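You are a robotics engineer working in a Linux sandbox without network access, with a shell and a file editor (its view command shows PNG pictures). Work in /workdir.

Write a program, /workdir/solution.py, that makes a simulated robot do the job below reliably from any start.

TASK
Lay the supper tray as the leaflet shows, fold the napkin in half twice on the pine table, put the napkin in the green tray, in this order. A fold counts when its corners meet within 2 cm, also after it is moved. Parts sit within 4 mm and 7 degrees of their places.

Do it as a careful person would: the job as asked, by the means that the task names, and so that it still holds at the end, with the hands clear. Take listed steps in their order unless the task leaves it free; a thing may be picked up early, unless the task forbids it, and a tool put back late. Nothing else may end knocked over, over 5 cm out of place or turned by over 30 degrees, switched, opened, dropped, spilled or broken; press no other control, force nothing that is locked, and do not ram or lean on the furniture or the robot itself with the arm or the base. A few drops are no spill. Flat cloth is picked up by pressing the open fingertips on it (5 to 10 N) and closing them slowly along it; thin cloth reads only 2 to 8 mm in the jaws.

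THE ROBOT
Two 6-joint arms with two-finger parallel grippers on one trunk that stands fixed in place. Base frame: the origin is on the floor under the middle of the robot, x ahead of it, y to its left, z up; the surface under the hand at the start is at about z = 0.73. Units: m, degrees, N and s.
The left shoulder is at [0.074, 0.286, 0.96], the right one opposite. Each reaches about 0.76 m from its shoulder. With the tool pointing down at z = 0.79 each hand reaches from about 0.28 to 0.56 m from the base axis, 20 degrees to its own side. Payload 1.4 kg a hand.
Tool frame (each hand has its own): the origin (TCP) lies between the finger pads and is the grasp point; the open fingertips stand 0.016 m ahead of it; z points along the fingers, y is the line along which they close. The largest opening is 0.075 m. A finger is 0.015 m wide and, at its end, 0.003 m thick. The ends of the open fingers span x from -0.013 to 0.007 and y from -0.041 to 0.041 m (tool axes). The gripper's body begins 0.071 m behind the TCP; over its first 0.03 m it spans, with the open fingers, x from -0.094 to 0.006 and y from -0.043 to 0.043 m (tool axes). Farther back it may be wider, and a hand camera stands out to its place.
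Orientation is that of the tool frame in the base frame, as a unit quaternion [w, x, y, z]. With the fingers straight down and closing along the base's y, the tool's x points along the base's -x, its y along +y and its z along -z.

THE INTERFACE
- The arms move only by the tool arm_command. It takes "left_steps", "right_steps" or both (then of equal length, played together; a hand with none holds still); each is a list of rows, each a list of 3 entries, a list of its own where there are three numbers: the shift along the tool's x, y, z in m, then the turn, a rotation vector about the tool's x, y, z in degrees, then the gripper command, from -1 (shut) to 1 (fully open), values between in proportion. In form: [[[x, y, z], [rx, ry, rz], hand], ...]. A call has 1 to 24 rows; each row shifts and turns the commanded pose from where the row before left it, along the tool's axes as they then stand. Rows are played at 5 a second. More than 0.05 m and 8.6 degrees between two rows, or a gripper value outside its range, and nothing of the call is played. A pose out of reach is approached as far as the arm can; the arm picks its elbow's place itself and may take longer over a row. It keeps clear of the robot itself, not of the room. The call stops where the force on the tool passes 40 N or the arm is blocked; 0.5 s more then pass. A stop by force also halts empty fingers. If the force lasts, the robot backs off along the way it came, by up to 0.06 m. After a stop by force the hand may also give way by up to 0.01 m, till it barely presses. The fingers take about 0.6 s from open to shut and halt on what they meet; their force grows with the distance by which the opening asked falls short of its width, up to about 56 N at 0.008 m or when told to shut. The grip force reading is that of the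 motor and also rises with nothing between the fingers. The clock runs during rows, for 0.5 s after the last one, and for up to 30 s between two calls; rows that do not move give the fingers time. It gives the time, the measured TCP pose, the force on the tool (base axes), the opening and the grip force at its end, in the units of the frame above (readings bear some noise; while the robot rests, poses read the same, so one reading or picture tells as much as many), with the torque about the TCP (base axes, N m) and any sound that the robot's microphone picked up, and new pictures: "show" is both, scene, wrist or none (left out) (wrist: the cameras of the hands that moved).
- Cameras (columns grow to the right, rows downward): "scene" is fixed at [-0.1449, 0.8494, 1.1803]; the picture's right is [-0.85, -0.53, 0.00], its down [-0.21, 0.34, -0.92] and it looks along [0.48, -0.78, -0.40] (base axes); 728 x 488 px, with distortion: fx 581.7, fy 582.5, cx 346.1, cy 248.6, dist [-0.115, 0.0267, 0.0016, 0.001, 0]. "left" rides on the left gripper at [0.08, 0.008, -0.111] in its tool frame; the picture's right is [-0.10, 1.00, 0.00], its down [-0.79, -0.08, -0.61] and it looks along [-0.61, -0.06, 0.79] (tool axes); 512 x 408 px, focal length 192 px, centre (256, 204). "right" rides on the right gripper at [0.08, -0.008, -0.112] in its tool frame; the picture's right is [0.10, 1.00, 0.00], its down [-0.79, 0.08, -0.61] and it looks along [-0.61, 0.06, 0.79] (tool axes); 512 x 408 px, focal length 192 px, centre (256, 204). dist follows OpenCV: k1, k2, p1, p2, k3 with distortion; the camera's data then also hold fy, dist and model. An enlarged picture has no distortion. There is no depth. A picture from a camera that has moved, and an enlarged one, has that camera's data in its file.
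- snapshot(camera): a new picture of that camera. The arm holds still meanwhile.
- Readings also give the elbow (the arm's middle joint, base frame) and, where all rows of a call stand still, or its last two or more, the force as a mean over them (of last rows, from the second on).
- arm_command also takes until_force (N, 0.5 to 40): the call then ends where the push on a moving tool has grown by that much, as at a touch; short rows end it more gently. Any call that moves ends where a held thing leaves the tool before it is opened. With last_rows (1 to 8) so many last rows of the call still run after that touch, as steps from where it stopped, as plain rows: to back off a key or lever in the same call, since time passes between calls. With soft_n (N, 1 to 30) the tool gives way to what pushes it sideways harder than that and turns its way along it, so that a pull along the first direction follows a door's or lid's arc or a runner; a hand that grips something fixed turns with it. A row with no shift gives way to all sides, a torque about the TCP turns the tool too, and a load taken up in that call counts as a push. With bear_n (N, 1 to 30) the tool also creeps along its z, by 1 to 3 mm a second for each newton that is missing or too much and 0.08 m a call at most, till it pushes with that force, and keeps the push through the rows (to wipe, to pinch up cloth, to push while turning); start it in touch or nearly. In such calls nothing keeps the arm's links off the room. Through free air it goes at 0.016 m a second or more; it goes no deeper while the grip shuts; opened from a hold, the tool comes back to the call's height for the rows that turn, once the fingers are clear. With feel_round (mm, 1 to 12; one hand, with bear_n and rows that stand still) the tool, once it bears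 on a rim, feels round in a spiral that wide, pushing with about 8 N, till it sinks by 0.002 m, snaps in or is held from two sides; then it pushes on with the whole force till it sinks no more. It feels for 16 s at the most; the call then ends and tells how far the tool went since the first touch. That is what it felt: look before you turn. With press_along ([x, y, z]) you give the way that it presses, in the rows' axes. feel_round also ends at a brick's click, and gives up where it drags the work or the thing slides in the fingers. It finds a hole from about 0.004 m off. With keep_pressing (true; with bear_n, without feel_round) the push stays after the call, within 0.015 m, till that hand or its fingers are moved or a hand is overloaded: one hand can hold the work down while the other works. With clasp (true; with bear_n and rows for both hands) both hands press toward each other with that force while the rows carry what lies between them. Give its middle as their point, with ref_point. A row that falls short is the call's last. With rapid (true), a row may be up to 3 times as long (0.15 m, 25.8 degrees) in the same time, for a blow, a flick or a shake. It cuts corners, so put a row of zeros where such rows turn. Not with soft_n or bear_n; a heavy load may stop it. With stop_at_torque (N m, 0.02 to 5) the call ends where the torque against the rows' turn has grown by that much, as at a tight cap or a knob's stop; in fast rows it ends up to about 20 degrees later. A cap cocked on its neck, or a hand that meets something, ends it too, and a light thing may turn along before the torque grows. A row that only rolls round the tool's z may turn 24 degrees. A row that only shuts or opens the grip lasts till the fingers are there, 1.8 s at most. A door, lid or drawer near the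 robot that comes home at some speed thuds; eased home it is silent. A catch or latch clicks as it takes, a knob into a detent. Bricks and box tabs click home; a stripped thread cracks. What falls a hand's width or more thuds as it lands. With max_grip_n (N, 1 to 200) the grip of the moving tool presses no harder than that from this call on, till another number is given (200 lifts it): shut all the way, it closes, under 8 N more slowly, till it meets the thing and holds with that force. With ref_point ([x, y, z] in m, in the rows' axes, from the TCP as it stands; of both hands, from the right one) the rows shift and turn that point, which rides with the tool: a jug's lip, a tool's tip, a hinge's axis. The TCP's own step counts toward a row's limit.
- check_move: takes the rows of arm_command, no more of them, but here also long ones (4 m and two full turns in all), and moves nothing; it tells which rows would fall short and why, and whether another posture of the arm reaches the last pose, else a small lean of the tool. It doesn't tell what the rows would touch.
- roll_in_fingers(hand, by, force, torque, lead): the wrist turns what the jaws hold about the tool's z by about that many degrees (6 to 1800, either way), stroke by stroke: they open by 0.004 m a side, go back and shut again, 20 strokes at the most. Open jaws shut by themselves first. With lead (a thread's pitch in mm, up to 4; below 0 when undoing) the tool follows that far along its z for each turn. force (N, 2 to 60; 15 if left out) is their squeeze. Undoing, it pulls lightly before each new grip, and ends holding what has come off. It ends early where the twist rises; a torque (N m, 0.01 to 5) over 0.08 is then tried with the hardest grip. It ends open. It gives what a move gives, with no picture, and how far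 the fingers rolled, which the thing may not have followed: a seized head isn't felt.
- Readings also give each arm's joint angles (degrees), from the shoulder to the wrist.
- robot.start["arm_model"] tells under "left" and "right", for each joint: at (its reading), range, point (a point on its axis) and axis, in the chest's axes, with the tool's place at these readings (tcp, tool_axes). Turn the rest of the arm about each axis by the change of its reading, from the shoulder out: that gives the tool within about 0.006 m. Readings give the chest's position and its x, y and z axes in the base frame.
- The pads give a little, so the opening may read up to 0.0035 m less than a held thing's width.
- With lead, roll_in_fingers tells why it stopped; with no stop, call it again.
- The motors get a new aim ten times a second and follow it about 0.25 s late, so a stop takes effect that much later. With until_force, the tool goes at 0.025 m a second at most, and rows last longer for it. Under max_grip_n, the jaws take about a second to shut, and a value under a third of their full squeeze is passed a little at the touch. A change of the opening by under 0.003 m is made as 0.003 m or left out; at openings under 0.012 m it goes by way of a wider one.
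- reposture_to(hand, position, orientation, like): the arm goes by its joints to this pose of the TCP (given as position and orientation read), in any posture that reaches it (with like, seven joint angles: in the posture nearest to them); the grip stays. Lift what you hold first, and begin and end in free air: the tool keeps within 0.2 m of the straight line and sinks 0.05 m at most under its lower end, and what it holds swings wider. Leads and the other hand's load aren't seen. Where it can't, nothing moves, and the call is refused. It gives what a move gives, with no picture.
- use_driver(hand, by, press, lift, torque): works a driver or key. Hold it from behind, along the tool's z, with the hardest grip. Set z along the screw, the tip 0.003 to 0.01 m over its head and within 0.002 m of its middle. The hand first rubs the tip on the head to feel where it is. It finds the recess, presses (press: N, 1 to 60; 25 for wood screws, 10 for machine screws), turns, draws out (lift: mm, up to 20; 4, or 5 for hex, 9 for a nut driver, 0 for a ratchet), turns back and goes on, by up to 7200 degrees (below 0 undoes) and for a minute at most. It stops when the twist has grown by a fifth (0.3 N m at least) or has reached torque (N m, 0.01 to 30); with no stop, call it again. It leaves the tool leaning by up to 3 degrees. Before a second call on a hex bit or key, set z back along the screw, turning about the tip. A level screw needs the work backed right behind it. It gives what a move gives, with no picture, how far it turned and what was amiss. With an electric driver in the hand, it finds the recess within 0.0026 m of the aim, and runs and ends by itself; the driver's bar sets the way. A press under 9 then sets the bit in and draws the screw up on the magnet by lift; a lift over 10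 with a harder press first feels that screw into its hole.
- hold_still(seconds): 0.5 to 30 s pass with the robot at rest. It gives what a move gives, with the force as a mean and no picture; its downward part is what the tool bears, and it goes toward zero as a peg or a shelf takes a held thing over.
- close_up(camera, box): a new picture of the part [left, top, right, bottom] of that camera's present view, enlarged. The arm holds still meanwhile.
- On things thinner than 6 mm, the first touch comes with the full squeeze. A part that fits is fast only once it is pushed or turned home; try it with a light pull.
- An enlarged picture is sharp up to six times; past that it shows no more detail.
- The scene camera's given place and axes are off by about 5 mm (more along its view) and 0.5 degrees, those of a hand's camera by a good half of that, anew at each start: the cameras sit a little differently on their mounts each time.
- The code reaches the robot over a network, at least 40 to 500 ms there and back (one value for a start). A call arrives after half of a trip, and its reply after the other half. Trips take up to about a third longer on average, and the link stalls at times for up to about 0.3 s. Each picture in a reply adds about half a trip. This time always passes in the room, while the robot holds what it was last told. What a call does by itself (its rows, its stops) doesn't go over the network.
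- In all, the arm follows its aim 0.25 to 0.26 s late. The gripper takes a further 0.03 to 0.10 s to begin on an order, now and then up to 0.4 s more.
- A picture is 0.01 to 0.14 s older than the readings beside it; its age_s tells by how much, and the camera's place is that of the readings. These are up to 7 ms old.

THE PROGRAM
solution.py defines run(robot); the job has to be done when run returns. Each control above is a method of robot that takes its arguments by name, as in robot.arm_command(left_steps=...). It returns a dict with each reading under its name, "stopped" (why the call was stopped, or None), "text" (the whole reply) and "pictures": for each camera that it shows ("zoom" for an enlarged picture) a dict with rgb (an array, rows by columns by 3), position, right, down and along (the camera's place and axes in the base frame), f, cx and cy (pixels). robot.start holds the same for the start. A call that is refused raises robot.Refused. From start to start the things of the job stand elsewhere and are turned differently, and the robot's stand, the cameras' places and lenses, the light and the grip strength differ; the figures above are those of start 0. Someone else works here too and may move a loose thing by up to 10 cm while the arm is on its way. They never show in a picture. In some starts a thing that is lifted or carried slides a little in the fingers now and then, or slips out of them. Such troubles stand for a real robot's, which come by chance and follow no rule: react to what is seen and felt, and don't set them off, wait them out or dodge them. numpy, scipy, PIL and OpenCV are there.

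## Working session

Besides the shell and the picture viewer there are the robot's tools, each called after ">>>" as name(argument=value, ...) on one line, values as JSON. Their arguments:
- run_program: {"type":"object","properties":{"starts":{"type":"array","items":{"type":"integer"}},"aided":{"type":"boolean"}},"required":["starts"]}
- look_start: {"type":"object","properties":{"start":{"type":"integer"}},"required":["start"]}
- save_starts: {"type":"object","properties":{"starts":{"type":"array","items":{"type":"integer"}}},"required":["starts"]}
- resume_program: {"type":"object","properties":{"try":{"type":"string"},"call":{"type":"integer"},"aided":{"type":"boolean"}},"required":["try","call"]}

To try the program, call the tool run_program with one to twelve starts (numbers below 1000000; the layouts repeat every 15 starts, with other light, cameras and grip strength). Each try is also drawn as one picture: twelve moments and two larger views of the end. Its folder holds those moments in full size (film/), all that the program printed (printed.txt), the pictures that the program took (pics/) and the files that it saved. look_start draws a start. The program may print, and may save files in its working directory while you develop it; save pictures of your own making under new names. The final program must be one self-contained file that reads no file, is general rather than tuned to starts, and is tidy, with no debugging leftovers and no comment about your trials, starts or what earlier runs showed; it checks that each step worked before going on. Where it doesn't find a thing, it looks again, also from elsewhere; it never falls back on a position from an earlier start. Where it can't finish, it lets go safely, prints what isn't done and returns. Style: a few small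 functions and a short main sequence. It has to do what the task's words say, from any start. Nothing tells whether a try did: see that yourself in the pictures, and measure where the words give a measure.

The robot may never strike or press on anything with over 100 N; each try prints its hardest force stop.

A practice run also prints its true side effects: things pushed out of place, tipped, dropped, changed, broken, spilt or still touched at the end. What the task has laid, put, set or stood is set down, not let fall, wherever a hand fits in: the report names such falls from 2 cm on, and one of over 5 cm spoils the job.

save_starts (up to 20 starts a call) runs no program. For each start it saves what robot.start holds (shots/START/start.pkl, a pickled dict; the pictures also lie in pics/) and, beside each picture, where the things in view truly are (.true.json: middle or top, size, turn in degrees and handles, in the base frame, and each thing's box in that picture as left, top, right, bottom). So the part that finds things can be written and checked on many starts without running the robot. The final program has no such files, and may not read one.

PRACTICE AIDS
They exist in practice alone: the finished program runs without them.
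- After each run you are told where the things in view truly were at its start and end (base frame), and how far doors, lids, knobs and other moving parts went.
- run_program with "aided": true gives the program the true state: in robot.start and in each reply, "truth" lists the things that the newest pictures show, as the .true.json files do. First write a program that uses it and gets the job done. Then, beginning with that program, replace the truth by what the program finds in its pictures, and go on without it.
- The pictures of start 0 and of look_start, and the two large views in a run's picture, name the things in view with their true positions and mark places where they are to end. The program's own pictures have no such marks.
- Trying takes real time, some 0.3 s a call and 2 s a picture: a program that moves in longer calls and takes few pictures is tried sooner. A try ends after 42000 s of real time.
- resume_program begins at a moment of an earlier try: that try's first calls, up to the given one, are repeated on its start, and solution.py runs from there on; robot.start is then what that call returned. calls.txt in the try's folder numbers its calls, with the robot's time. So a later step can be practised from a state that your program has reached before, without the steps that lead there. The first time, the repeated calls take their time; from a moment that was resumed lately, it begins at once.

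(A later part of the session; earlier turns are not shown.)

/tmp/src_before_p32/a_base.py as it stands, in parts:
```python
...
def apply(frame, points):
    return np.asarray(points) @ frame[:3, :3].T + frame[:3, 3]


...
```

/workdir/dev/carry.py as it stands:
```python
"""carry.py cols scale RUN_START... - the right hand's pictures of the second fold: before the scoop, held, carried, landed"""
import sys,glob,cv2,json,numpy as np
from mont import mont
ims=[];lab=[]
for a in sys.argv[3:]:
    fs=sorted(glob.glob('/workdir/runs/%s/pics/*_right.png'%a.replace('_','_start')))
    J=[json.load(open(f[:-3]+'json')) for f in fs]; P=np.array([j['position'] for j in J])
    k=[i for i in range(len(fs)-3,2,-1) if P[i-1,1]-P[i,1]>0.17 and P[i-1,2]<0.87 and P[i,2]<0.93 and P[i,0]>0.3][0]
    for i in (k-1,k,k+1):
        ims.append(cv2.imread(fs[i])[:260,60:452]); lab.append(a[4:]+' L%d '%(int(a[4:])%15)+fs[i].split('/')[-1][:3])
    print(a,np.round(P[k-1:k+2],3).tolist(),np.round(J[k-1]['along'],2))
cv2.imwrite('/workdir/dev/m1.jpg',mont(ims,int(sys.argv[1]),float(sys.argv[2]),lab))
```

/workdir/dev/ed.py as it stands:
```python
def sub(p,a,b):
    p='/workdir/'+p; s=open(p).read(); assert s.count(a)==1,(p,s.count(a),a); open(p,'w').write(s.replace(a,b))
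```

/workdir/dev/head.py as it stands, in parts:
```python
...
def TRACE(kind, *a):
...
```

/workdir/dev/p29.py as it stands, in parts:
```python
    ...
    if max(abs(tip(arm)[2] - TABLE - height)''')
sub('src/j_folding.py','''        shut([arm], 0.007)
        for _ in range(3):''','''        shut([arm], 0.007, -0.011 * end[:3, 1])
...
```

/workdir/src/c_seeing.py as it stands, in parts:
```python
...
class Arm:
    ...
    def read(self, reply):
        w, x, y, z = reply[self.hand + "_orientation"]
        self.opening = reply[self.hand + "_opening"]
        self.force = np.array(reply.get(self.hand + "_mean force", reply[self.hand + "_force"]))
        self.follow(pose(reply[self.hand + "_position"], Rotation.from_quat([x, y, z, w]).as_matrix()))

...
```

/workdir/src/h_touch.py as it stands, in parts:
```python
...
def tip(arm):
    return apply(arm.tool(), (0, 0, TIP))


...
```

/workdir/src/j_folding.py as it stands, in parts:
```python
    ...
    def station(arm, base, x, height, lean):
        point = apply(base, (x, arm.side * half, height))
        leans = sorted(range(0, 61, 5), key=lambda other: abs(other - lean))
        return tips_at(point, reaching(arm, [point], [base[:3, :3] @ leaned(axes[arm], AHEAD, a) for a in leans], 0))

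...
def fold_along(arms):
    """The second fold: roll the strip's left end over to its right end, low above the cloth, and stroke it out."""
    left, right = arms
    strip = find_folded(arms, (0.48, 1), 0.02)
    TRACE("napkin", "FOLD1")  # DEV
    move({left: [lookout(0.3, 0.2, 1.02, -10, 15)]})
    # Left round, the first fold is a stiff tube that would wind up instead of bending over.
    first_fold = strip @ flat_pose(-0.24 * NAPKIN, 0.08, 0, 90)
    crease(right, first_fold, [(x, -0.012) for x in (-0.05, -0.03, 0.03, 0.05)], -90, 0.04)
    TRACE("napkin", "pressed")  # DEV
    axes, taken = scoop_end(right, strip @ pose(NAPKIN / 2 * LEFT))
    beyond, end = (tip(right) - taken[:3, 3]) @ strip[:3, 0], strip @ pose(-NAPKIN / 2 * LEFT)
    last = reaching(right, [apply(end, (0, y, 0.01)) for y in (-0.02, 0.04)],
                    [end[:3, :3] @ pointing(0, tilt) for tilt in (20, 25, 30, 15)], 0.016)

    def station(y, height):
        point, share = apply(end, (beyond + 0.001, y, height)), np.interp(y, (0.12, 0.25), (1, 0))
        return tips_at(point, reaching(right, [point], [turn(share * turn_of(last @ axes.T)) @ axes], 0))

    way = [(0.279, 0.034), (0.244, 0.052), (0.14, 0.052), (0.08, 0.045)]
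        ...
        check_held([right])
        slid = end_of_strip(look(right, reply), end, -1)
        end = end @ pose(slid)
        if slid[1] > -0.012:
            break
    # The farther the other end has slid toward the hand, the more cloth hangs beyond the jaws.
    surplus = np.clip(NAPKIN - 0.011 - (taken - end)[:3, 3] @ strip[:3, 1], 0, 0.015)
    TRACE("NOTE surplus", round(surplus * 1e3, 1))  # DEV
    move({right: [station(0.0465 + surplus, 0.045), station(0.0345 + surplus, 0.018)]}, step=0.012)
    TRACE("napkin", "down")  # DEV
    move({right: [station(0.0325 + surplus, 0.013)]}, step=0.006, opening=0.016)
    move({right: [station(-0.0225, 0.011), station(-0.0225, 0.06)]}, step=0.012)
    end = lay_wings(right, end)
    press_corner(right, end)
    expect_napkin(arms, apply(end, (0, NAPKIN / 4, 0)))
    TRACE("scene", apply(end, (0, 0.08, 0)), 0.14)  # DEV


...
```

View /workdir/dev/m1.jpg

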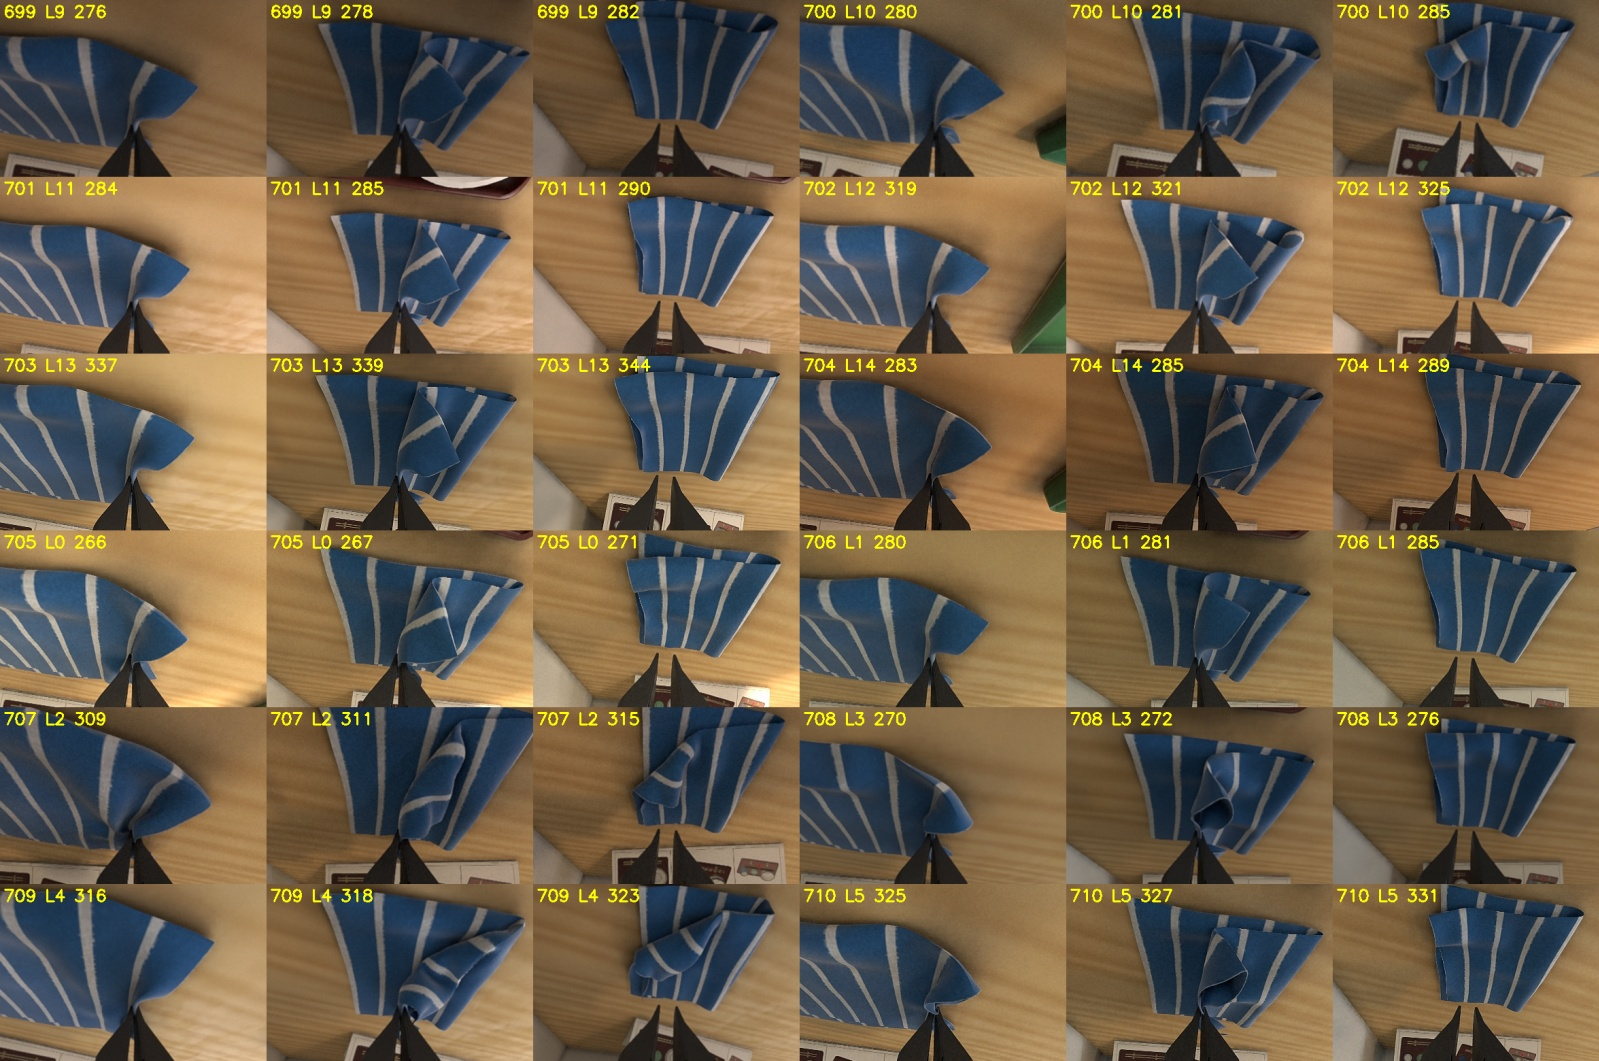

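```bash
cd /workdir/dev; cat > t168.py <<'E'
"""what goes with a coiled near wing"""
import glob,re,sys,itertools,numpy as np
np.set_printoptions(linewidth=220,suppress=True,precision=0)
D=lambda q:max(np.linalg.norm(q[i]-q[j]) for i,j in itertools.combinations(range(4),2))
runs=list(map(int,sys.argv[1:])); rows=[]
for f in sorted(glob.glob('/workdir/runs/*_start*/out.txt')):
    run=int(f.split('/')[-2][:3]); s=int(f.split('start')[1].split('/')[0])
    if run not in runs: continue
    t=open(f,errors='ignore').read()
    g=lambda k,t=t:[np.array(eval(x))*1e3 for x in re.findall(r'napkin %s (\[\[.*\]\])'%k,t)]
    z=lambda k,t=t:[float(x)*1e3-730 for x in re.findall(r'napkin %s \[\[.*\]\] (\S+)'%k,t)]
    if not g('wings') or not g('pressed'): continue
    a=g('pressed')[0]; y=(a[1]+a[2]-a[0]-a[3])[:2]; y/=np.linalg.norm(y); M=np.array([[y[1],-y[0],0],[*y,0],[0,0,1]])
    seg=t[t.index('napkin pressed'):t.index('napkin wings')]
    sc=g('scooped')[-1]; d=(sc-a)@M.T; w=g('wings')[0]; wr=(w-w[3])@M.T
    gaps=re.findall(r'NOTE gaps \[(.*?)\]',t); near=[float(x) for x in gaps[0].split() if float(x)<0]
    h=re.findall(r'HELD \[([\d.]+)\] \[(.*?)\]',seg); tilt=20+2*int(re.findall(r'reaching right (\d+)',seg)[0])
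    F=g('FOLD2')
    rows.append((len(near),'%d_%d L%-2d x%3.0f yaw%3.0f tilt%d tz %2.0f/%2.0f/%2.0f dc1%s dc2%s hold %-12s near%d n%d wing c2%s F2 %2.0f'%(run,s,s%15,a[1:3,0].mean(),np.degrees(np.arctan2(-y[0],y[1])),tilt,z('pressed')[0],z('scooped')[-1],z('down')[0],d[1],d[2],' '.join(x[0] for x in h),len(near),len(gaps),wr[2],D(F[0]) if F else -1)))
for _,r in sorted(rows,key=lambda r:(r[0]>0,r[1][13:16])): print(r)
E
python3 t168.py 98 100 105 106 115 122 125 126 127 | cut -c1-170
```

```text
98_364 L4  x606 yaw 10 tilt20 tz 14/22/38 dc1[-13.  13.  -1.] dc2[-9.  9.  0.] hold 2.6          near0 n1 wing c2[-4.  4. 11.] F2 17
98_349 L4  x610 yaw 10 tilt20 tz 13/29/44 dc1[-10.   7.  22.] dc2[ 1. 11.  1.] hold 8.9          near0 n4 wing c2[ 52. 180.   3.] F2 -1
98_348 L3  x523 yaw  4 tilt20 tz 16/28/44 dc1[-21.  14.   3.] dc2[-25.   9.   0.] hold 2.1          near0 n1 wing c2[-20. -14.   2.] F2 24
98_350 L5  x624 yaw 10 tilt24 tz 11/22/44 dc1[-14.  15.  -2.] dc2[-18.   7.  -1.] hold 2.4          near0 n1 wing c2[-6. -4.  3.] F2 14
98_357 L12 x537 yaw  2 tilt20 tz 13/21/39 dc1[-14.   9.  -1.] dc2[-20.   6.   0.] hold 2.6          near0 n1 wing c2[-1. -2.  8.] F2 13
98_353 L8  x544 yaw  1 tilt20 tz 14/24/38 dc1[-17.  10.  -1.] dc2[-17.   6.  -1.] hold 2.6          near0 n1 wing c2[-5. -2.  3.] F2 14
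98_363 L3  x544 yaw -0 tilt20 tz 14/26/47 dc1[-22.  10.  -1.] dc2[-18.   5.   0.] hold 2.6          near0 n1 wing c2[-5. -6.  4.] F2 16
100_406 L1  x530 yaw  4 tilt20 tz 14/24/34 dc1[-18.  11.  -2.] dc2[-16.   6.  -1.] hold 2.4          near0 n1 wing c2[-1. -3.  3.] F2 13
100_401 L11 x540 yaw  2 tilt20 tz 14/25/47 dc1[-15.   8.   0.] dc2[-15.   6.  -1.] hold 2.6          near0 n1 wing c2[-1.  0.  3.] F2 11
122_653 L8  x542 yaw -0 tilt20 tz 14/29/45 dc1[ -3. -10.  22.] dc2[-16.  -2.   0.] hold 8.6 2.2      near0 n1 wing c2[ 2. -2. 12.] F2  9
100_398 L8  x543 yaw  1 tilt20 tz 14/23/39 dc1[-19.   9.   0.] dc2[-17.   5.  -1.] hold 2.4          near0 n1 wing c2[-9. -2.  3.] F2 18
100_402 L12 x543 yaw  1 tilt20 tz 14/31/46 dc1[-17.   6.   0.] dc2[-15.   5.   0.] hold 2.2          near0 n1 wing c2[9. 6. 2.] F2 15
100_403 L13 x543 yaw  0 tilt20 tz 13/23/39 dc1[-20.   9.  -2.] dc2[-25.   4.  -1.] hold 2.6          near0 n1 wing c2[-8. -6.  3.] F2 18
106_458 L8  x543 yaw -1 tilt20 tz 14/23/52 dc1[-17.  10.  -1.] dc2[-27.   7.   0.] hold 2.2          near0 n1 wing c2[-23.  -6.   7.] F2 23
115_433 L13 x543 yaw  1 tilt20 tz 12/24/38 dc1[-18.   9.   0.] dc2[-16.   7.  -1.] hold 2.5          near0 n1 wing c2[ 4. -1.  3.] F2 13
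125_686 L11 x543 yaw  1 tilt20 tz 12/22/41 dc1[-14.   4.  -1.] dc2[-18.   3.  -1.] hold 3.2          near0 n1 wing c2[9. 3. 4.] F2 15
105_432 L12 x544 yaw  0 tilt20 tz 14/42/55 dc1[-18. -15.  40.] dc2[-25.   4.   0.] hold 2.7          near0 n1 wing c2[1. 2. 5.] F2 13
105_433 L13 x546 yaw -1 tilt20 tz 14/48/41 dc1[-21. -23.  45.] dc2[-20.  13.   0.] hold 10.5 3.0     near0 n1 wing c2[-2.  2. 22.] F2 64
106_433 L13 x546 yaw -0 tilt20 tz 14/31/46 dc1[-7.  7. 19.] dc2[-25.   7.  -1.] hold 9.5 2.0      near0 n1 wing c2[-4. -0.  4.] F2  9
125_677 L2  x549 yaw 10 tilt20 tz 15/26/55 dc1[-19.   3.   0.] dc2[-26. -13.   3.] hold 1.9 1.9      near0 n1 wing c2[-21.   1.   3.] F2 29
115_411 L6  x562 yaw  5 tilt20 tz 13/23/39 dc1[-13.   8.  -1.] dc2[-15.   5.   0.] hold 2.7          near0 n1 wing c2[ 6. -8.  3.] F2 19
100_396 L6  x568 yaw  5 tilt20 tz 14/23/51 dc1[-16.  12.   1.] dc2[-16.   8.   0.] hold 2.6          near0 n1 wing c2[7. 1. 3.] F2 14
105_437 L2  x570 yaw  7 tilt20 tz 13/22/38 dc1[-17.   8.  -1.] dc2[-15.   7.   0.] hold 2.6          near0 n1 wing c2[ 1. -0.  3.] F2 13
105_434 L14 x572 yaw  5 tilt20 tz 12/30/51 dc1[-21.  11.   1.] dc2[-18.   5.  -1.] hold 2.7          near0 n1 wing c2[8. 1. 3.] F2 16
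100_404 L14 x573 yaw  5 tilt20 tz 14/29/54 dc1[-24.   7.   0.] dc2[-25.   5.   0.] hold 2.5          near0 n1 wing c2[0. 0. 3.] F2 11
122_662 L2  x573 yaw  6 tilt20 tz 14/22/45 dc1[-17.   2.  -1.] dc2[-19.  -1.   0.] hold 2.4          near0 n1 wing c2[-0. -5.  3.] F2 15
126_647 L2  x574 yaw  5 tilt20 tz 14/25/43 dc1[-17.   7.  -1.] dc2[-21.   5.  -1.] hold 2.6          near0 n1 wing c2[ -1. -16.   1.] F2 22
126_422 L2  x575 yaw  5 tilt20 tz 11/18/37 dc1[-17.  10.  -1.] dc2[-25.   4.   0.] hold 3.4          near0 n1 wing c2[  2. -10.   2.] F2 18
127_422 L2  x575 yaw  6 tilt20 tz 11/30/42 dc1[-20.   1.  -1.] dc2[-18.  -2.   0.] hold 2.6          near0 n1 wing c2[-1. -3.  6.] F2 16
106_411 L6  x576 yaw  3 tilt20 tz 14/25/42 dc1[-19.   9.   1.] dc2[-19.   6.   0.] hold 2.5          near0 n1 wing c2[ 6. -3.  2.] F2 18
122_647 L2  x576 yaw  5 tilt20 tz 14/30/45 dc1[-21.   1.  -1.] dc2[-18.  -1.  -1.] hold 2.9          near0 n1 wing c2[ 1. -2. 11.] F2 15
126_677 L2  x576 yaw  5 tilt20 tz 13/35/62 dc1[-21.   4.   0.] dc2[-18.   1.   0.] hold 2.7          near0 n1 wing c2[  1. -12.   4.] F2 22
127_647 L2  x576 yaw  6 tilt20 tz 13/30/47 dc1[-19.   6.  -2.] dc2[-23.   1.  -1.] hold 2.9          near0 n1 wing c2[ 0. -7.  3.] F2 15
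126_347 L2  x578 yaw  5 tilt20 tz 14/21/50 dc1[-18.   7.  -1.] dc2[-21.   6.   0.] hold 2.9          near0 n1 wing c2[  1. -11.   2.] F2 22
127_677 L2  x580 yaw  4 tilt20 tz 13/20/45 dc1[-15.   3.  -1.] dc2[-18.   1.   0.] hold 2.7          near0 n1 wing c2[-3. -3.  3.] F2 12
100_405 L0  x584 yaw  5 tilt20 tz 14/32/57 dc1[-15.   7.  24.] dc2[-15.  10.   0.] hold 2.2          near0 n1 wing c2[4. 3. 3.] F2 10
105_435 L0  x586 yaw  4 tilt20 tz 14/21/37 dc1[-14.  12.   0.] dc2[-15.   7.  -1.] hold 2.5          near0 n1 wing c2[5. 1. 4.] F2 15
106_460 L10 x594 yaw 13 tilt20 tz 14/26/44 dc1[-17.  12.   0.] dc2[-16.   8.  -1.] hold 2.7          near0 n1 wing c2[ 4. -5.  2.] F2 13
106_400 L10 x597 yaw 11 tilt22 tz 14/20/40 dc1[-14.   6.  14.] dc2[-19.   7.   2.] hold 2.5          near0 n1 wing c2[-6.  1.  4.] F2 14
122_649 L4  x601 yaw 10 tilt20 tz 14/34/59 dc1[-12.  -6.  28.] dc2[-16.   7.  -4.] hold 2.2          near0 n1 wing c2[ 1. -0.  5.] F2 11
105_439 L4  x604 yaw 10 tilt20 tz 13/21/40 dc1[-14.   8.  -2.] dc2[-10.   7.  -1.] hold 2.7          near0 n1 wing c2[ 9. -1.  9.] F2 18
106_409 L4  x608 yaw 11 tilt20 tz 13/28/43 dc1[-23.  25.  -3.] dc2[-17.  20.  -2.] hold 1.9 2.2      near0 n1 wing c2[-6.  1. 14.] F2 19
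115_469 L4  x610 yaw 10 tilt20 tz 14/29/48 dc1[-8. 11. 14.] dc2[-11.  11.  -1.] hold 2.3          near0 n1 wing c2[ 1. -0. 12.] F2 13
115_604 L4  x610 yaw  9 tilt20 tz 14/26/45 dc1[-19.  10.  -6.] dc2[-10.   6.   0.] hold 8.3 2.6      near0 n1 wing c2[-2. -7. 15.] F2 23
115_634 L4  x611 yaw 10 tilt20 tz 14/35/56 dc1[-16.   4.  23.] dc2[-30.  13.  -3.] hold 1.6 8.8 2.2  near0 n1 wing c2[-16. -23.  13.] F2 33
105_442 L7  x614 yaw 10 tilt22 tz 14/32/44 dc1[-24.  24.   6.] dc2[-26.  17.  -1.] hold 10.4 2.6     near0 n1 wing c2[ 7. -0. 14.] F2 18
105_457 L7  x616 yaw 10 tilt24 tz 10/29/58 dc1[-23.   9.   0.] dc2[-18.   7.  -1.] hold 2.3          near0 n1 wing c2[-4. -5.  3.] F2 22
115_529 L4  x616 yaw  9 tilt20 tz 13/23/49 dc1[-26.  24.   0.] dc2[-21.  21.  -1.] hold 0.0 4.0 2.6  near0 n1 wing c2[8. 1. 9.] F2 19
100_399 L9  x617 yaw 10 tilt20 tz 14/20/38 dc1[-16.  13.  -1.] dc2[-16.  10.  -1.] hold 2.6          near0 n1 wing c2[ 5. -3.  3.] F2 14
106_397 L7  x618 yaw 10 tilt22 tz 14/24/46 dc1[-16.  12.  -1.] dc2[-21.   9.  -1.] hold 2.5          near0 n1 wing c2[ 3. -3.  4.] F2 12
106_442 L7  x618 yaw  9 tilt22 tz 14/25/42 dc1[-15.  16.  -1.] dc2[-13.  11.  -1.] hold 2.6          near0 n1 wing c2[4. 0. 2.] F2  8
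106_457 L7  x618 yaw 10 tilt24 tz 11/32/52 dc1[-18.  11.   0.] dc2[-15.   6.  -1.] hold 3.0          near0 n1 wing c2[3. 0. 5.] F2 14
105_427 L7  x620 yaw 10 tilt24 tz 11/22/43 dc1[-14.  13.  -1.] dc2[-19.  10.  -1.] hold 2.8          near0 n1 wing c2[ 0. -5.  2.] F2 15
122_667 L7  x620 yaw 10 tilt24 tz 11/25/50 dc1[-17.   5.  -1.] dc2[-17.   4.  -1.] hold 2.6          near0 n1 wing c2[ 6. -2.  6.] F2 16
122_650 L5  x621 yaw 10 tilt22 tz 13/26/51 dc1[-16.   9.   0.] dc2[-16.   6.   0.] hold 2.6          near0 n1 wing c2[7. 3. 3.] F2 14
122_654 L9  x622 yaw 10 tilt24 tz 13/42/54 dc1[-22. -14.  40.] dc2[-24.   4.   0.] hold 7.7 3.3      near0 n1 wing c2[-8. -6. 14.] F2 20
106_459 L9  x623 yaw  9 tilt24 tz 13/20/38 dc1[-14.  12.  -2.] dc2[-13.   8.  -1.] hold 2.7          near0 n1 wing c2[-0. -6.  6.] F2 16
100_395 L5  x624 yaw 10 tilt22 tz 13/33/51 dc1[-16.   1.  30.] dc2[-15.   7.   0.] hold 2.4          near0 n1 wing c2[-1. -4.  3.] F2 13
100_397 L7  x624 yaw  8 tilt24 tz 13/34/50 dc1[-36.  20.   2.] dc2[-21.  18.  -1.] hold 1.9 2.2      near0 n1 wing c2[10. -1.  2.] F2 25
105_440 L5  x624 yaw 10 tilt24 tz 12/26/38 dc1[-15.   9.  -1.] dc2[-18.   5.  -1.] hold 6.4          near0 n1 wing c2[-3. -2.  5.] F2 13
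115_427 L7  x626 yaw  9 tilt24 tz 12/34/51 dc1[-29.  24.   8.] dc2[-24.  16.   3.] hold 10.1 2.4 2.8 near0 n1 wing c2[4. 1. 7.] F2 21
122_652 L7  x626 yaw  8 tilt24 tz 12/26/58 dc1[-16.   8.  -1.] dc2[-15.   6.  -1.] hold 3.1          near0 n1 wing c2[2. 2. 3.] F2 10
125_680 L5  x628 yaw  9 tilt24 tz 14/29/42 dc1[-15.   9.   0.] dc2[-16.   7.   0.] hold 2.7          near0 n1 wing c2[ 3. -0.  2.] F2 10
98_347 L2  x570 yaw  7 tilt20 tz 16/30/44 dc1[-27.  11.   0.] dc2[-28.  -1.  -1.] hold 7.9 2.9      near0 n1 wing c2[-9. -1.  3.] F2 20
98_351 L6  x576 yaw  4 tilt20 tz 12/22/39 dc1[-17.   9.   2.] dc2[-15.   5.   0.] hold 2.6          near0 n1 wing c2[ 0. -8.  5.] F2 17
98_362 L2  x581 yaw  4 tilt20 tz 13/20/39 dc1[-16.  13.  -2.] dc2[-24.   5.  -1.] hold 2.6          near0 n1 wing c2[ -7. -13.   7.] F2 21
98_355 L10 x590 yaw 13 tilt22 tz 13/30/53 dc1[-16.   9.  -1.] dc2[-16.   7.  -1.] hold 2.6          near0 n1 wing c2[-7. -8.  2.] F2 17
122_658 L13 x534 yaw  2 tilt20 tz 15/25/39 dc1[-27.   4.  -2.] dc2[-36.  -9.  -1.] hold 2.4          near2 n2 wing c2[-23. -15.   5.] F2 27
105_436 L1  x538 yaw  2 tilt20 tz 14/30/39 dc1[-6.  3. 13.] dc2[-20.   4.  -1.] hold 9.2          near1 n3 wing c2[-4.  0. 10.] F2  9
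105_422 L2  x542 yaw 11 tilt20 tz 13/33/50 dc1[-19.  10.  11.] dc2[-19. -31.  18.] hold 1.9 2.4      near1 n2 wing c2[-53. -31.  13.] F2 71
106_422 L2  x561 yaw  8 tilt20 tz 21/33/52 dc1[-27.  10.  29.] dc2[-14. -12.  13.] hold 7.9 2.4      near4 n2 wing c2[ 3. -2. 10.] F2 32
115_400 L10 x568 yaw 17 tilt22 tz 13/31/47 dc1[-20.  24.   9.] dc2[-11. -25.  23.] hold 1.5 2.2      near3 n2 wing c2[-24.  -1.  14.] F2 35
122_655 L10 x577 yaw 14 tilt22 tz 13/31/48 dc1[-4. 10. 18.] dc2[-21.   0.  -1.] hold 2.0 2.0      near3 n2 wing c2[-37. -11.  20.] F2 38
100_400 L10 x592 yaw 13 tilt20 tz 15/28/43 dc1[-18.  13.   0.] dc2[-18.  10.  -1.] hold 2.2          near1 n4 wing c2[  6. -14.   2.] F2 31
115_409 L4  x606 yaw 10 tilt20 tz 12/31/48 dc1[-33.  19.   2.] dc2[-19.  15.   2.] hold 2.4          near4 n2 wing c2[-11.   5.  22.] F2 57
115_544 L4  x610 yaw 10 tilt20 tz 12/32/49 dc1[-6.  2. 24.] dc2[-15.   8.   6.] hold 8.7 2.1      near2 n2 wing c2[ 3. -4.  9.] F2 13
115_619 L4  x612 yaw 10 tilt20 tz 14/44/52 dc1[-37.  17.  38.] dc2[-18.  33.  32.] hold 1.8 2.4 8.8 5.6 2.0 2.6 3.4 near4 n2 wing c2[-31.  69.   2.] F2 47
122_664 L4  x614 yaw  5 tilt20 tz 27/30/45 dc1[-26.   0.  20.] dc2[-11.   6.   0.] hold 1.8 2.4      near1 n2 wing c2[ 8. -1.  9.] F2 15
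98_379 L4  x596 yaw 12 tilt20 tz 13/28/47 dc1[-13.   4.  20.] dc2[-14.  11.   2.] hold 2.5          near3 n2 wing c2[-15.  -7.  15.] F2 26
```

```bash
cd /workdir/dev; python3 - <<'E'
from ed import sub
sub('src/j_folding.py','station(0.0465 + surplus, 0.045), station(0.0345 + surplus, 0.018)','station(0.048 + surplus, 0.045), station(0.036 + surplus, 0.018)')
sub('src/j_folding.py','station(0.0325 + surplus, 0.013)','station(0.034 + surplus, 0.013)')
sub('src/j_folding.py','''    TRACE("napkin", "pressed")  # DEV
''','''    TRACE("scene", apply(strip, (0, 0.08, 0)), 0.12)  # DEV
    TRACE("napkin", "pressed")  # DEV
''')
sub('src/j_folding.py','''    beyond, end = (tip''','''    TRACE("scene", tip(right), 0.12)  # DEV
    beyond, end = (tip''')
E
grep -n "station(-0.02" ../src/j_folding.py; diff <(grep "station(-0.0" /tmp/src_before_p32/j_folding.py) <(grep "station(-0.0" ../src/j_folding.py); python3 build.py; cat ../src/i_napkin.py
```

```text
304:    move({right: [station(-0.0225, 0.011), station(-0.0225, 0.06)]}, step=0.012)
2099 lines
# ---------------------------------------------------------------- spreading the napkin

# The napkin's corners in its own frame: far left, near left, near right, far right.
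SQUARE = np.pad(rectangle(1, 1), ((0, 0), (0, 1)))


def cloth_points(masks, frame):
    """The points that the napkin covers, in a frame that lies on it or near it."""
    blue = ndimage.binary_opening(masks["cloth"])
    patches = ndimage.label(ndimage.binary_dilation(blue, iterations=5))[0]
    nearness = np.exp(-np.sum((GRID[blue] - frame[:2, 3]) ** 2, axis=1) / 0.25 ** 2) * (masks["blue"][blue] + 0.25)
    if nearness.sum() < 100:
        raise Failed("the napkin is not in sight")
    weights = np.bincount(patches[blue], nearness)
    blue &= (weights > 0.3 * weights.max())[patches]
    striped = ndimage.binary_dilation(blue, np.ones((1, 9))) & (masks["cloth"] | masks["white"])
    return (GRID[striped] - frame[:2, 3]) @ frame[:2, :2]


def expect_napkin(arms, near):
    arms[0].estimate.reset("napkin", near, [0.1] * 3)


def find_napkin(arms):
    """The napkin's corners, and which of them lie clear of other things."""
    estimate, masks, corners = arms[0].estimate, overview(arms), []
    near = flat_pose(*estimate.get("napkin")[:2])
    near = near @ flat_pose(0, 0, 0, (cv2.minAreaRect(np.float32(cloth_points(masks, near)))[2] + 45) % 90 - 45)
    points = np.pad(cloth_points(masks, near), ((0, 0), (0, 1)))
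    for way in SQUARE:
        around = points[np.linalg.norm(points - points[np.argmax(points @ way)], axis=1) < 0.025]
        corners.append(way * ((way * around).max(axis=0) + 0.0015))    # blur rounds the corner off
    corners = apply(near, corners)
    clear = box_gaps(estimate, corners + 0.01 * UP, ["green tray", "stand"]) > 0.003
    TRACE("corners", corners, clear)  # DEV
    return corners, clear


def frame_of(corners, model, weights=(1, 1, 1, 1)):
    """The level frame in which the model's corners come nearest to these."""
    middles = [np.average(points, axis=0, weights=weights) for points in (corners, model)]
    seen, own = ((points - middle) @ (1, 1j, 0) for points, middle in zip((corners, model), middles))
    return flat_pose(*middles[0], np.angle(np.sum(weights * seen * own.conj()), deg=True)) @ pose(-middles[1])


def free_place(estimate, half, gaps, wish, strain):
    """The frame near the wish where a rectangle keeps these gaps with least strain; how much it beats the wish."""
    def cost(middles, yaw):
        total = 0.002 * np.sum((middles - wish[:2, 3]) ** 2, axis=1) + strain(middles, yaw)
        for name in gaps.keys() & estimate.slots.keys():
            other = estimate.where(name)
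            axes = np.c_[flat_pose(0, 0, 0, yaw)[:2, :2], other[:2, :2]]
            apart = np.abs((middles - other[:2, 3]) @ axes) - np.abs(axes.T @ axes) @ np.r_[half, BOXES[name].half]
            total += np.maximum(gaps[name] - apart.max(axis=1), 0) ** 2 + 9 * np.minimum(apart.max(axis=1), 0) ** 2
        return np.sqrt(total.min()), *middles[total.argmin()], yaw

    nearby = GRID[np.abs(GRID - wish[:2, 3]).max(axis=2) < 0.15]
    least, x, y, yaw = min(cost(nearby, yaw) for yaw in range(-20, 26))
    return flat_pose(x, y, TABLE, yaw), cost(wish[None, :2, 3], yaw_of(wish[:3, 0]))[0] - least


def place_for_napkin(estimate, wish):
    """Where the open napkin has most room, and how much that place beats the wish."""
    def strain(middles, yaw):
        return (0.0009 * yaw) ** 2 + 0.4 * np.maximum(middles[:, 0] - 0.552, 0) ** 2

    gaps = {"green tray": 0.018, "tray": 0.002, "stand": 0.006, "leaflet": 0.012}
    return free_place(estimate, (NAPKIN / 2, NAPKIN / 2), gaps, wish, strain)


def make_room(arms):
    """If the napkin would have to lean on the green tray's wall, push that tray 2 cm aside from within."""
    left, estimate = arms[0], arms[0].estimate
    green, place = estimate.where("green tray"), place_for_napkin(estimate, flat_pose(*estimate.get("napkin")[:2]))[0]
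    if box_gaps(estimate, apply(place, [(-0.06, NAPKIN / 2, 0)]), ["green tray"])[0] < 0.008:
        points = apply(green, [(0, 0.065, 0.09), (0, 0.065, 0.017), (0, 0.13, 0.017)])
        axes = reaching(left, points, [green[:3, :3] @ pointing(0, tilt) for tilt in (5, 15, -5, 25)], 0)
        skim(left, [tips_at(point, axes) for point in points], 0.0)
        pushed = (tip(left) - green[:3, 3]) @ green[:3, 1] - 0.097
        TRACE("NOTE pushed", round(pushed * 1e3, 1))  # DEV
        estimate.put("green tray", green @ pose(pushed * LEFT), ON_TABLE)
        move({left: [shifted(left.tool(), (0, -0.015, height)) for height in (0, 0.07)]}, step=0.015)


def pull(ways):
    """Press each hand's fingertips on the cloth and draw it along one of that hand's ways, from begin to end."""
    starts, shifts, force = {}, {}, 5
    for arm, own in ways.items():
        choices = [([begin, end, begin + HOVER * UP, end + HOVER * UP],
                    pointing(yaw_of(end - arm.chain.points[0]) + arm.side * aside, tilt))
                   for begin, end in own for aside in (0, 30) for tilt in (15, 5, 25, 35, 45)]
        (begin, end, *_), axes = easiest(arm, choices, 0.014)
        # The soft joints trail by some millimetres.
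        starts[arm], shifts[arm] = tips_at(begin + CLOTH * UP, axes), end - begin + 0.007 * unit(end - begin)
    shares = np.linspace(0, 1, 3 + int(max(map(np.linalg.norm, shifts.values())) / 0.008))[1:]
    hover(starts, 0.014)
    press(starts, force)
    # Going ahead before going aside clears the tray's corner.
    stroke({arm: [(shifted(starts[arm], shift * share ** np.array([0.8, 1.5, 1])), arm.asked, force)
                  for share in shares] for arm, shift in shifts.items()})
    ease_off({arm: shifted(starts[arm], shift) for arm, shift in shifts.items()}, 0.008, 0.025, HOVER)


def stretch(arms, corners, place, pair):
    """Draw a left and a right corner of the napkin to where they belong when it lies flat in this place."""
    ways = {}
    for arm, i in zip(arms, pair):
        shift = apply(place, SQUARE[i] * NAPKIN / 2) - corners[i]
        spots = [corners[i] - place[:3, :3] @ (SQUARE[i] * (inset, 0.028, 0)) for inset in (0.028, 0.05, 0.075, 0.11)]
        ways[arm] = [(spot, spot + share * shift) for share in (1, 0.6) for spot in spots]
    pull(ways)


def slide(arms, frame, place):
    """Draw the flat napkin from one place to the other; each hand leads its side, as pushed cloth rucks up."""
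    ways = {}
    for arm, sides in zip(arms, ((0.09, 0.06), (-0.13,))):
        ahead = (place - frame)[0] @ (0, sides[0], 0, 1) > -0.001
        ways[arm] = [(apply(frame, (x, y, 0)), apply(place, (x, y, 0)))
                     for x in ((0.06, 0.09, 0.03, 0) if ahead else (-0.07, -0.04, 0)) for y in sides]
    pull(ways)


def free_corner(arm, corner):
    """Free a corner that is caught in the green tray's wall: pinch it short, and lever the fingers against the rim."""
    foot, wide, hardest, freed = pose(corner, arm.estimate.where("green tray")[:3, :3]), 0.052, 0.0, False

    def beside_wall(gap, opening, lean=-3):    # this lean puts the load on the finger that gathers
        return foot @ finger_at(np.array([0.014, -gap, CLOTH]), leaned(pointing(0, 10), -LEFT, lean), LEFT, opening)

    hover({arm: beside_wall(0.015, wide)}, wide)
    press({arm: beside_wall(0.015, wide)}, 7)
    stroke({arm: [(beside_wall(0.002 + 0.15 * width, width), width, 7 if width > 0.01 else 2)
                  for width in [*np.linspace(wide, 0.016, 8)[1:], 0.008, 0, 0]]})
    TRACE("NOTE corner", arm.opening)  # DEV
    TRACE("tips", arm)  # DEV
    for torque in np.clip(np.arange(0, 3.6, 0.2), 0.7, 3):
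        lean, gap = -np.degrees(np.arcsin(arm.tool()[:3, 2] @ foot[:3, 1])), (corner - tip(arm)) @ foot[:3, 1]
        if lean > 63 or not 0.001 < arm.opening < 0.004:
            break
        levering = bearing(arm, beside_wall(gap, 0, lean + 3), 10, -torque * foot[:3, 0])
        reply = play({arm: [(levering, 0.0)] * 2}, rapid=True)
        felt = reply[arm.hand + "_wrist_torque"] @ foot[:3, 0]
        hardest, freed = max(hardest, felt), felt < hardest - 0.35 or (gap > 0.045 and max(hardest, felt) < 0.3)
        TRACE("NOTE lever", torque, round(lean, 1), arm.opening, round(gap * 1e3), round(felt, 2), round((tip(arm)[2] - TABLE) * 1e3), reply['left_force'], reply['stopped'])  # DEV
        if reply["stopped"] or freed:
            break
    arm.load, gap = 0.0, 0.04 if freed else 0.018
    move({arm: [shifted(arm.tool(), (0, -0.022 * freed, 0.008))]})
    press({arm: beside_wall(gap, 0)}, 7)
    TRACE("tips", arm)  # DEV
    # Gathering in reverse leaves no pleat.
    stroke({arm: [(beside_wall(gap, width), width, 7) for width in np.linspace(0, wide, 8)[1:]]})
    ease_off({arm: beside_wall(gap, wide)}, 0.01, 0.025, HOVER)
    TRACE("tips", arm)  # DEV
    TRACE("caught")  # DEV


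def spread_napkin(arms, rucked=False):
    """Draw the napkin flat and clear of the other things; its frame."""
    estimate, model, corners, caught = arms[0].estimate, SQUARE * NAPKIN / 2, np.zeros((4, 3)), False
    for pulls in range(10):
        before, (corners, clear) = corners, find_napkin(arms)
        frame = frame_of(corners, model, clear + 0.05)
        place, gain = place_for_napkin(estimate, frame)
        touching = box_gaps(estimate, corners, ["green tray"]) < 0.003
        stayed = touching & (np.linalg.norm(corners - before, axis=1) < 0.006)
        slack, *pair = max((clear[i] * clear[j] * (np.linalg.norm(model[i] - model[j])
                                                   - np.linalg.norm(corners[i] - corners[j])), i, j)
                           for i, j in itertools.product((0, 1), (2, 3)))
        # A corner that merely lies beside the wall lets the rest of the napkin come to its place.
        caught = stayed.any() and (caught or gain + slack > 0.022)
        TRACE("NOTE spread", np.round(difference(frame, place)[[0, 1, 5]] * [1e3, 1e3, 57.3]), "gain", round(gain * 1e3), "slack", round(slack * 1e3), pair, "caught" * int(caught))  # DEV
        if caught:
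            free_corner(arms[0], corners[stayed][0])
        elif slack > 0.013 + 0.002 * pulls or (rucked and not pulls):
            stretch(arms, corners, place, pair)
        elif gain > 0.01 + 0.001 * pulls or (touching & ~stayed).any():
            slide(arms, frame, place)
        else:
            return frame
        if touching.any():    # a caught corner drags the tray along
            estimate.put("green tray", estimate.where("green tray"), ON_TABLE)
    raise Failed("the napkin does not come to lie flat and free")
```

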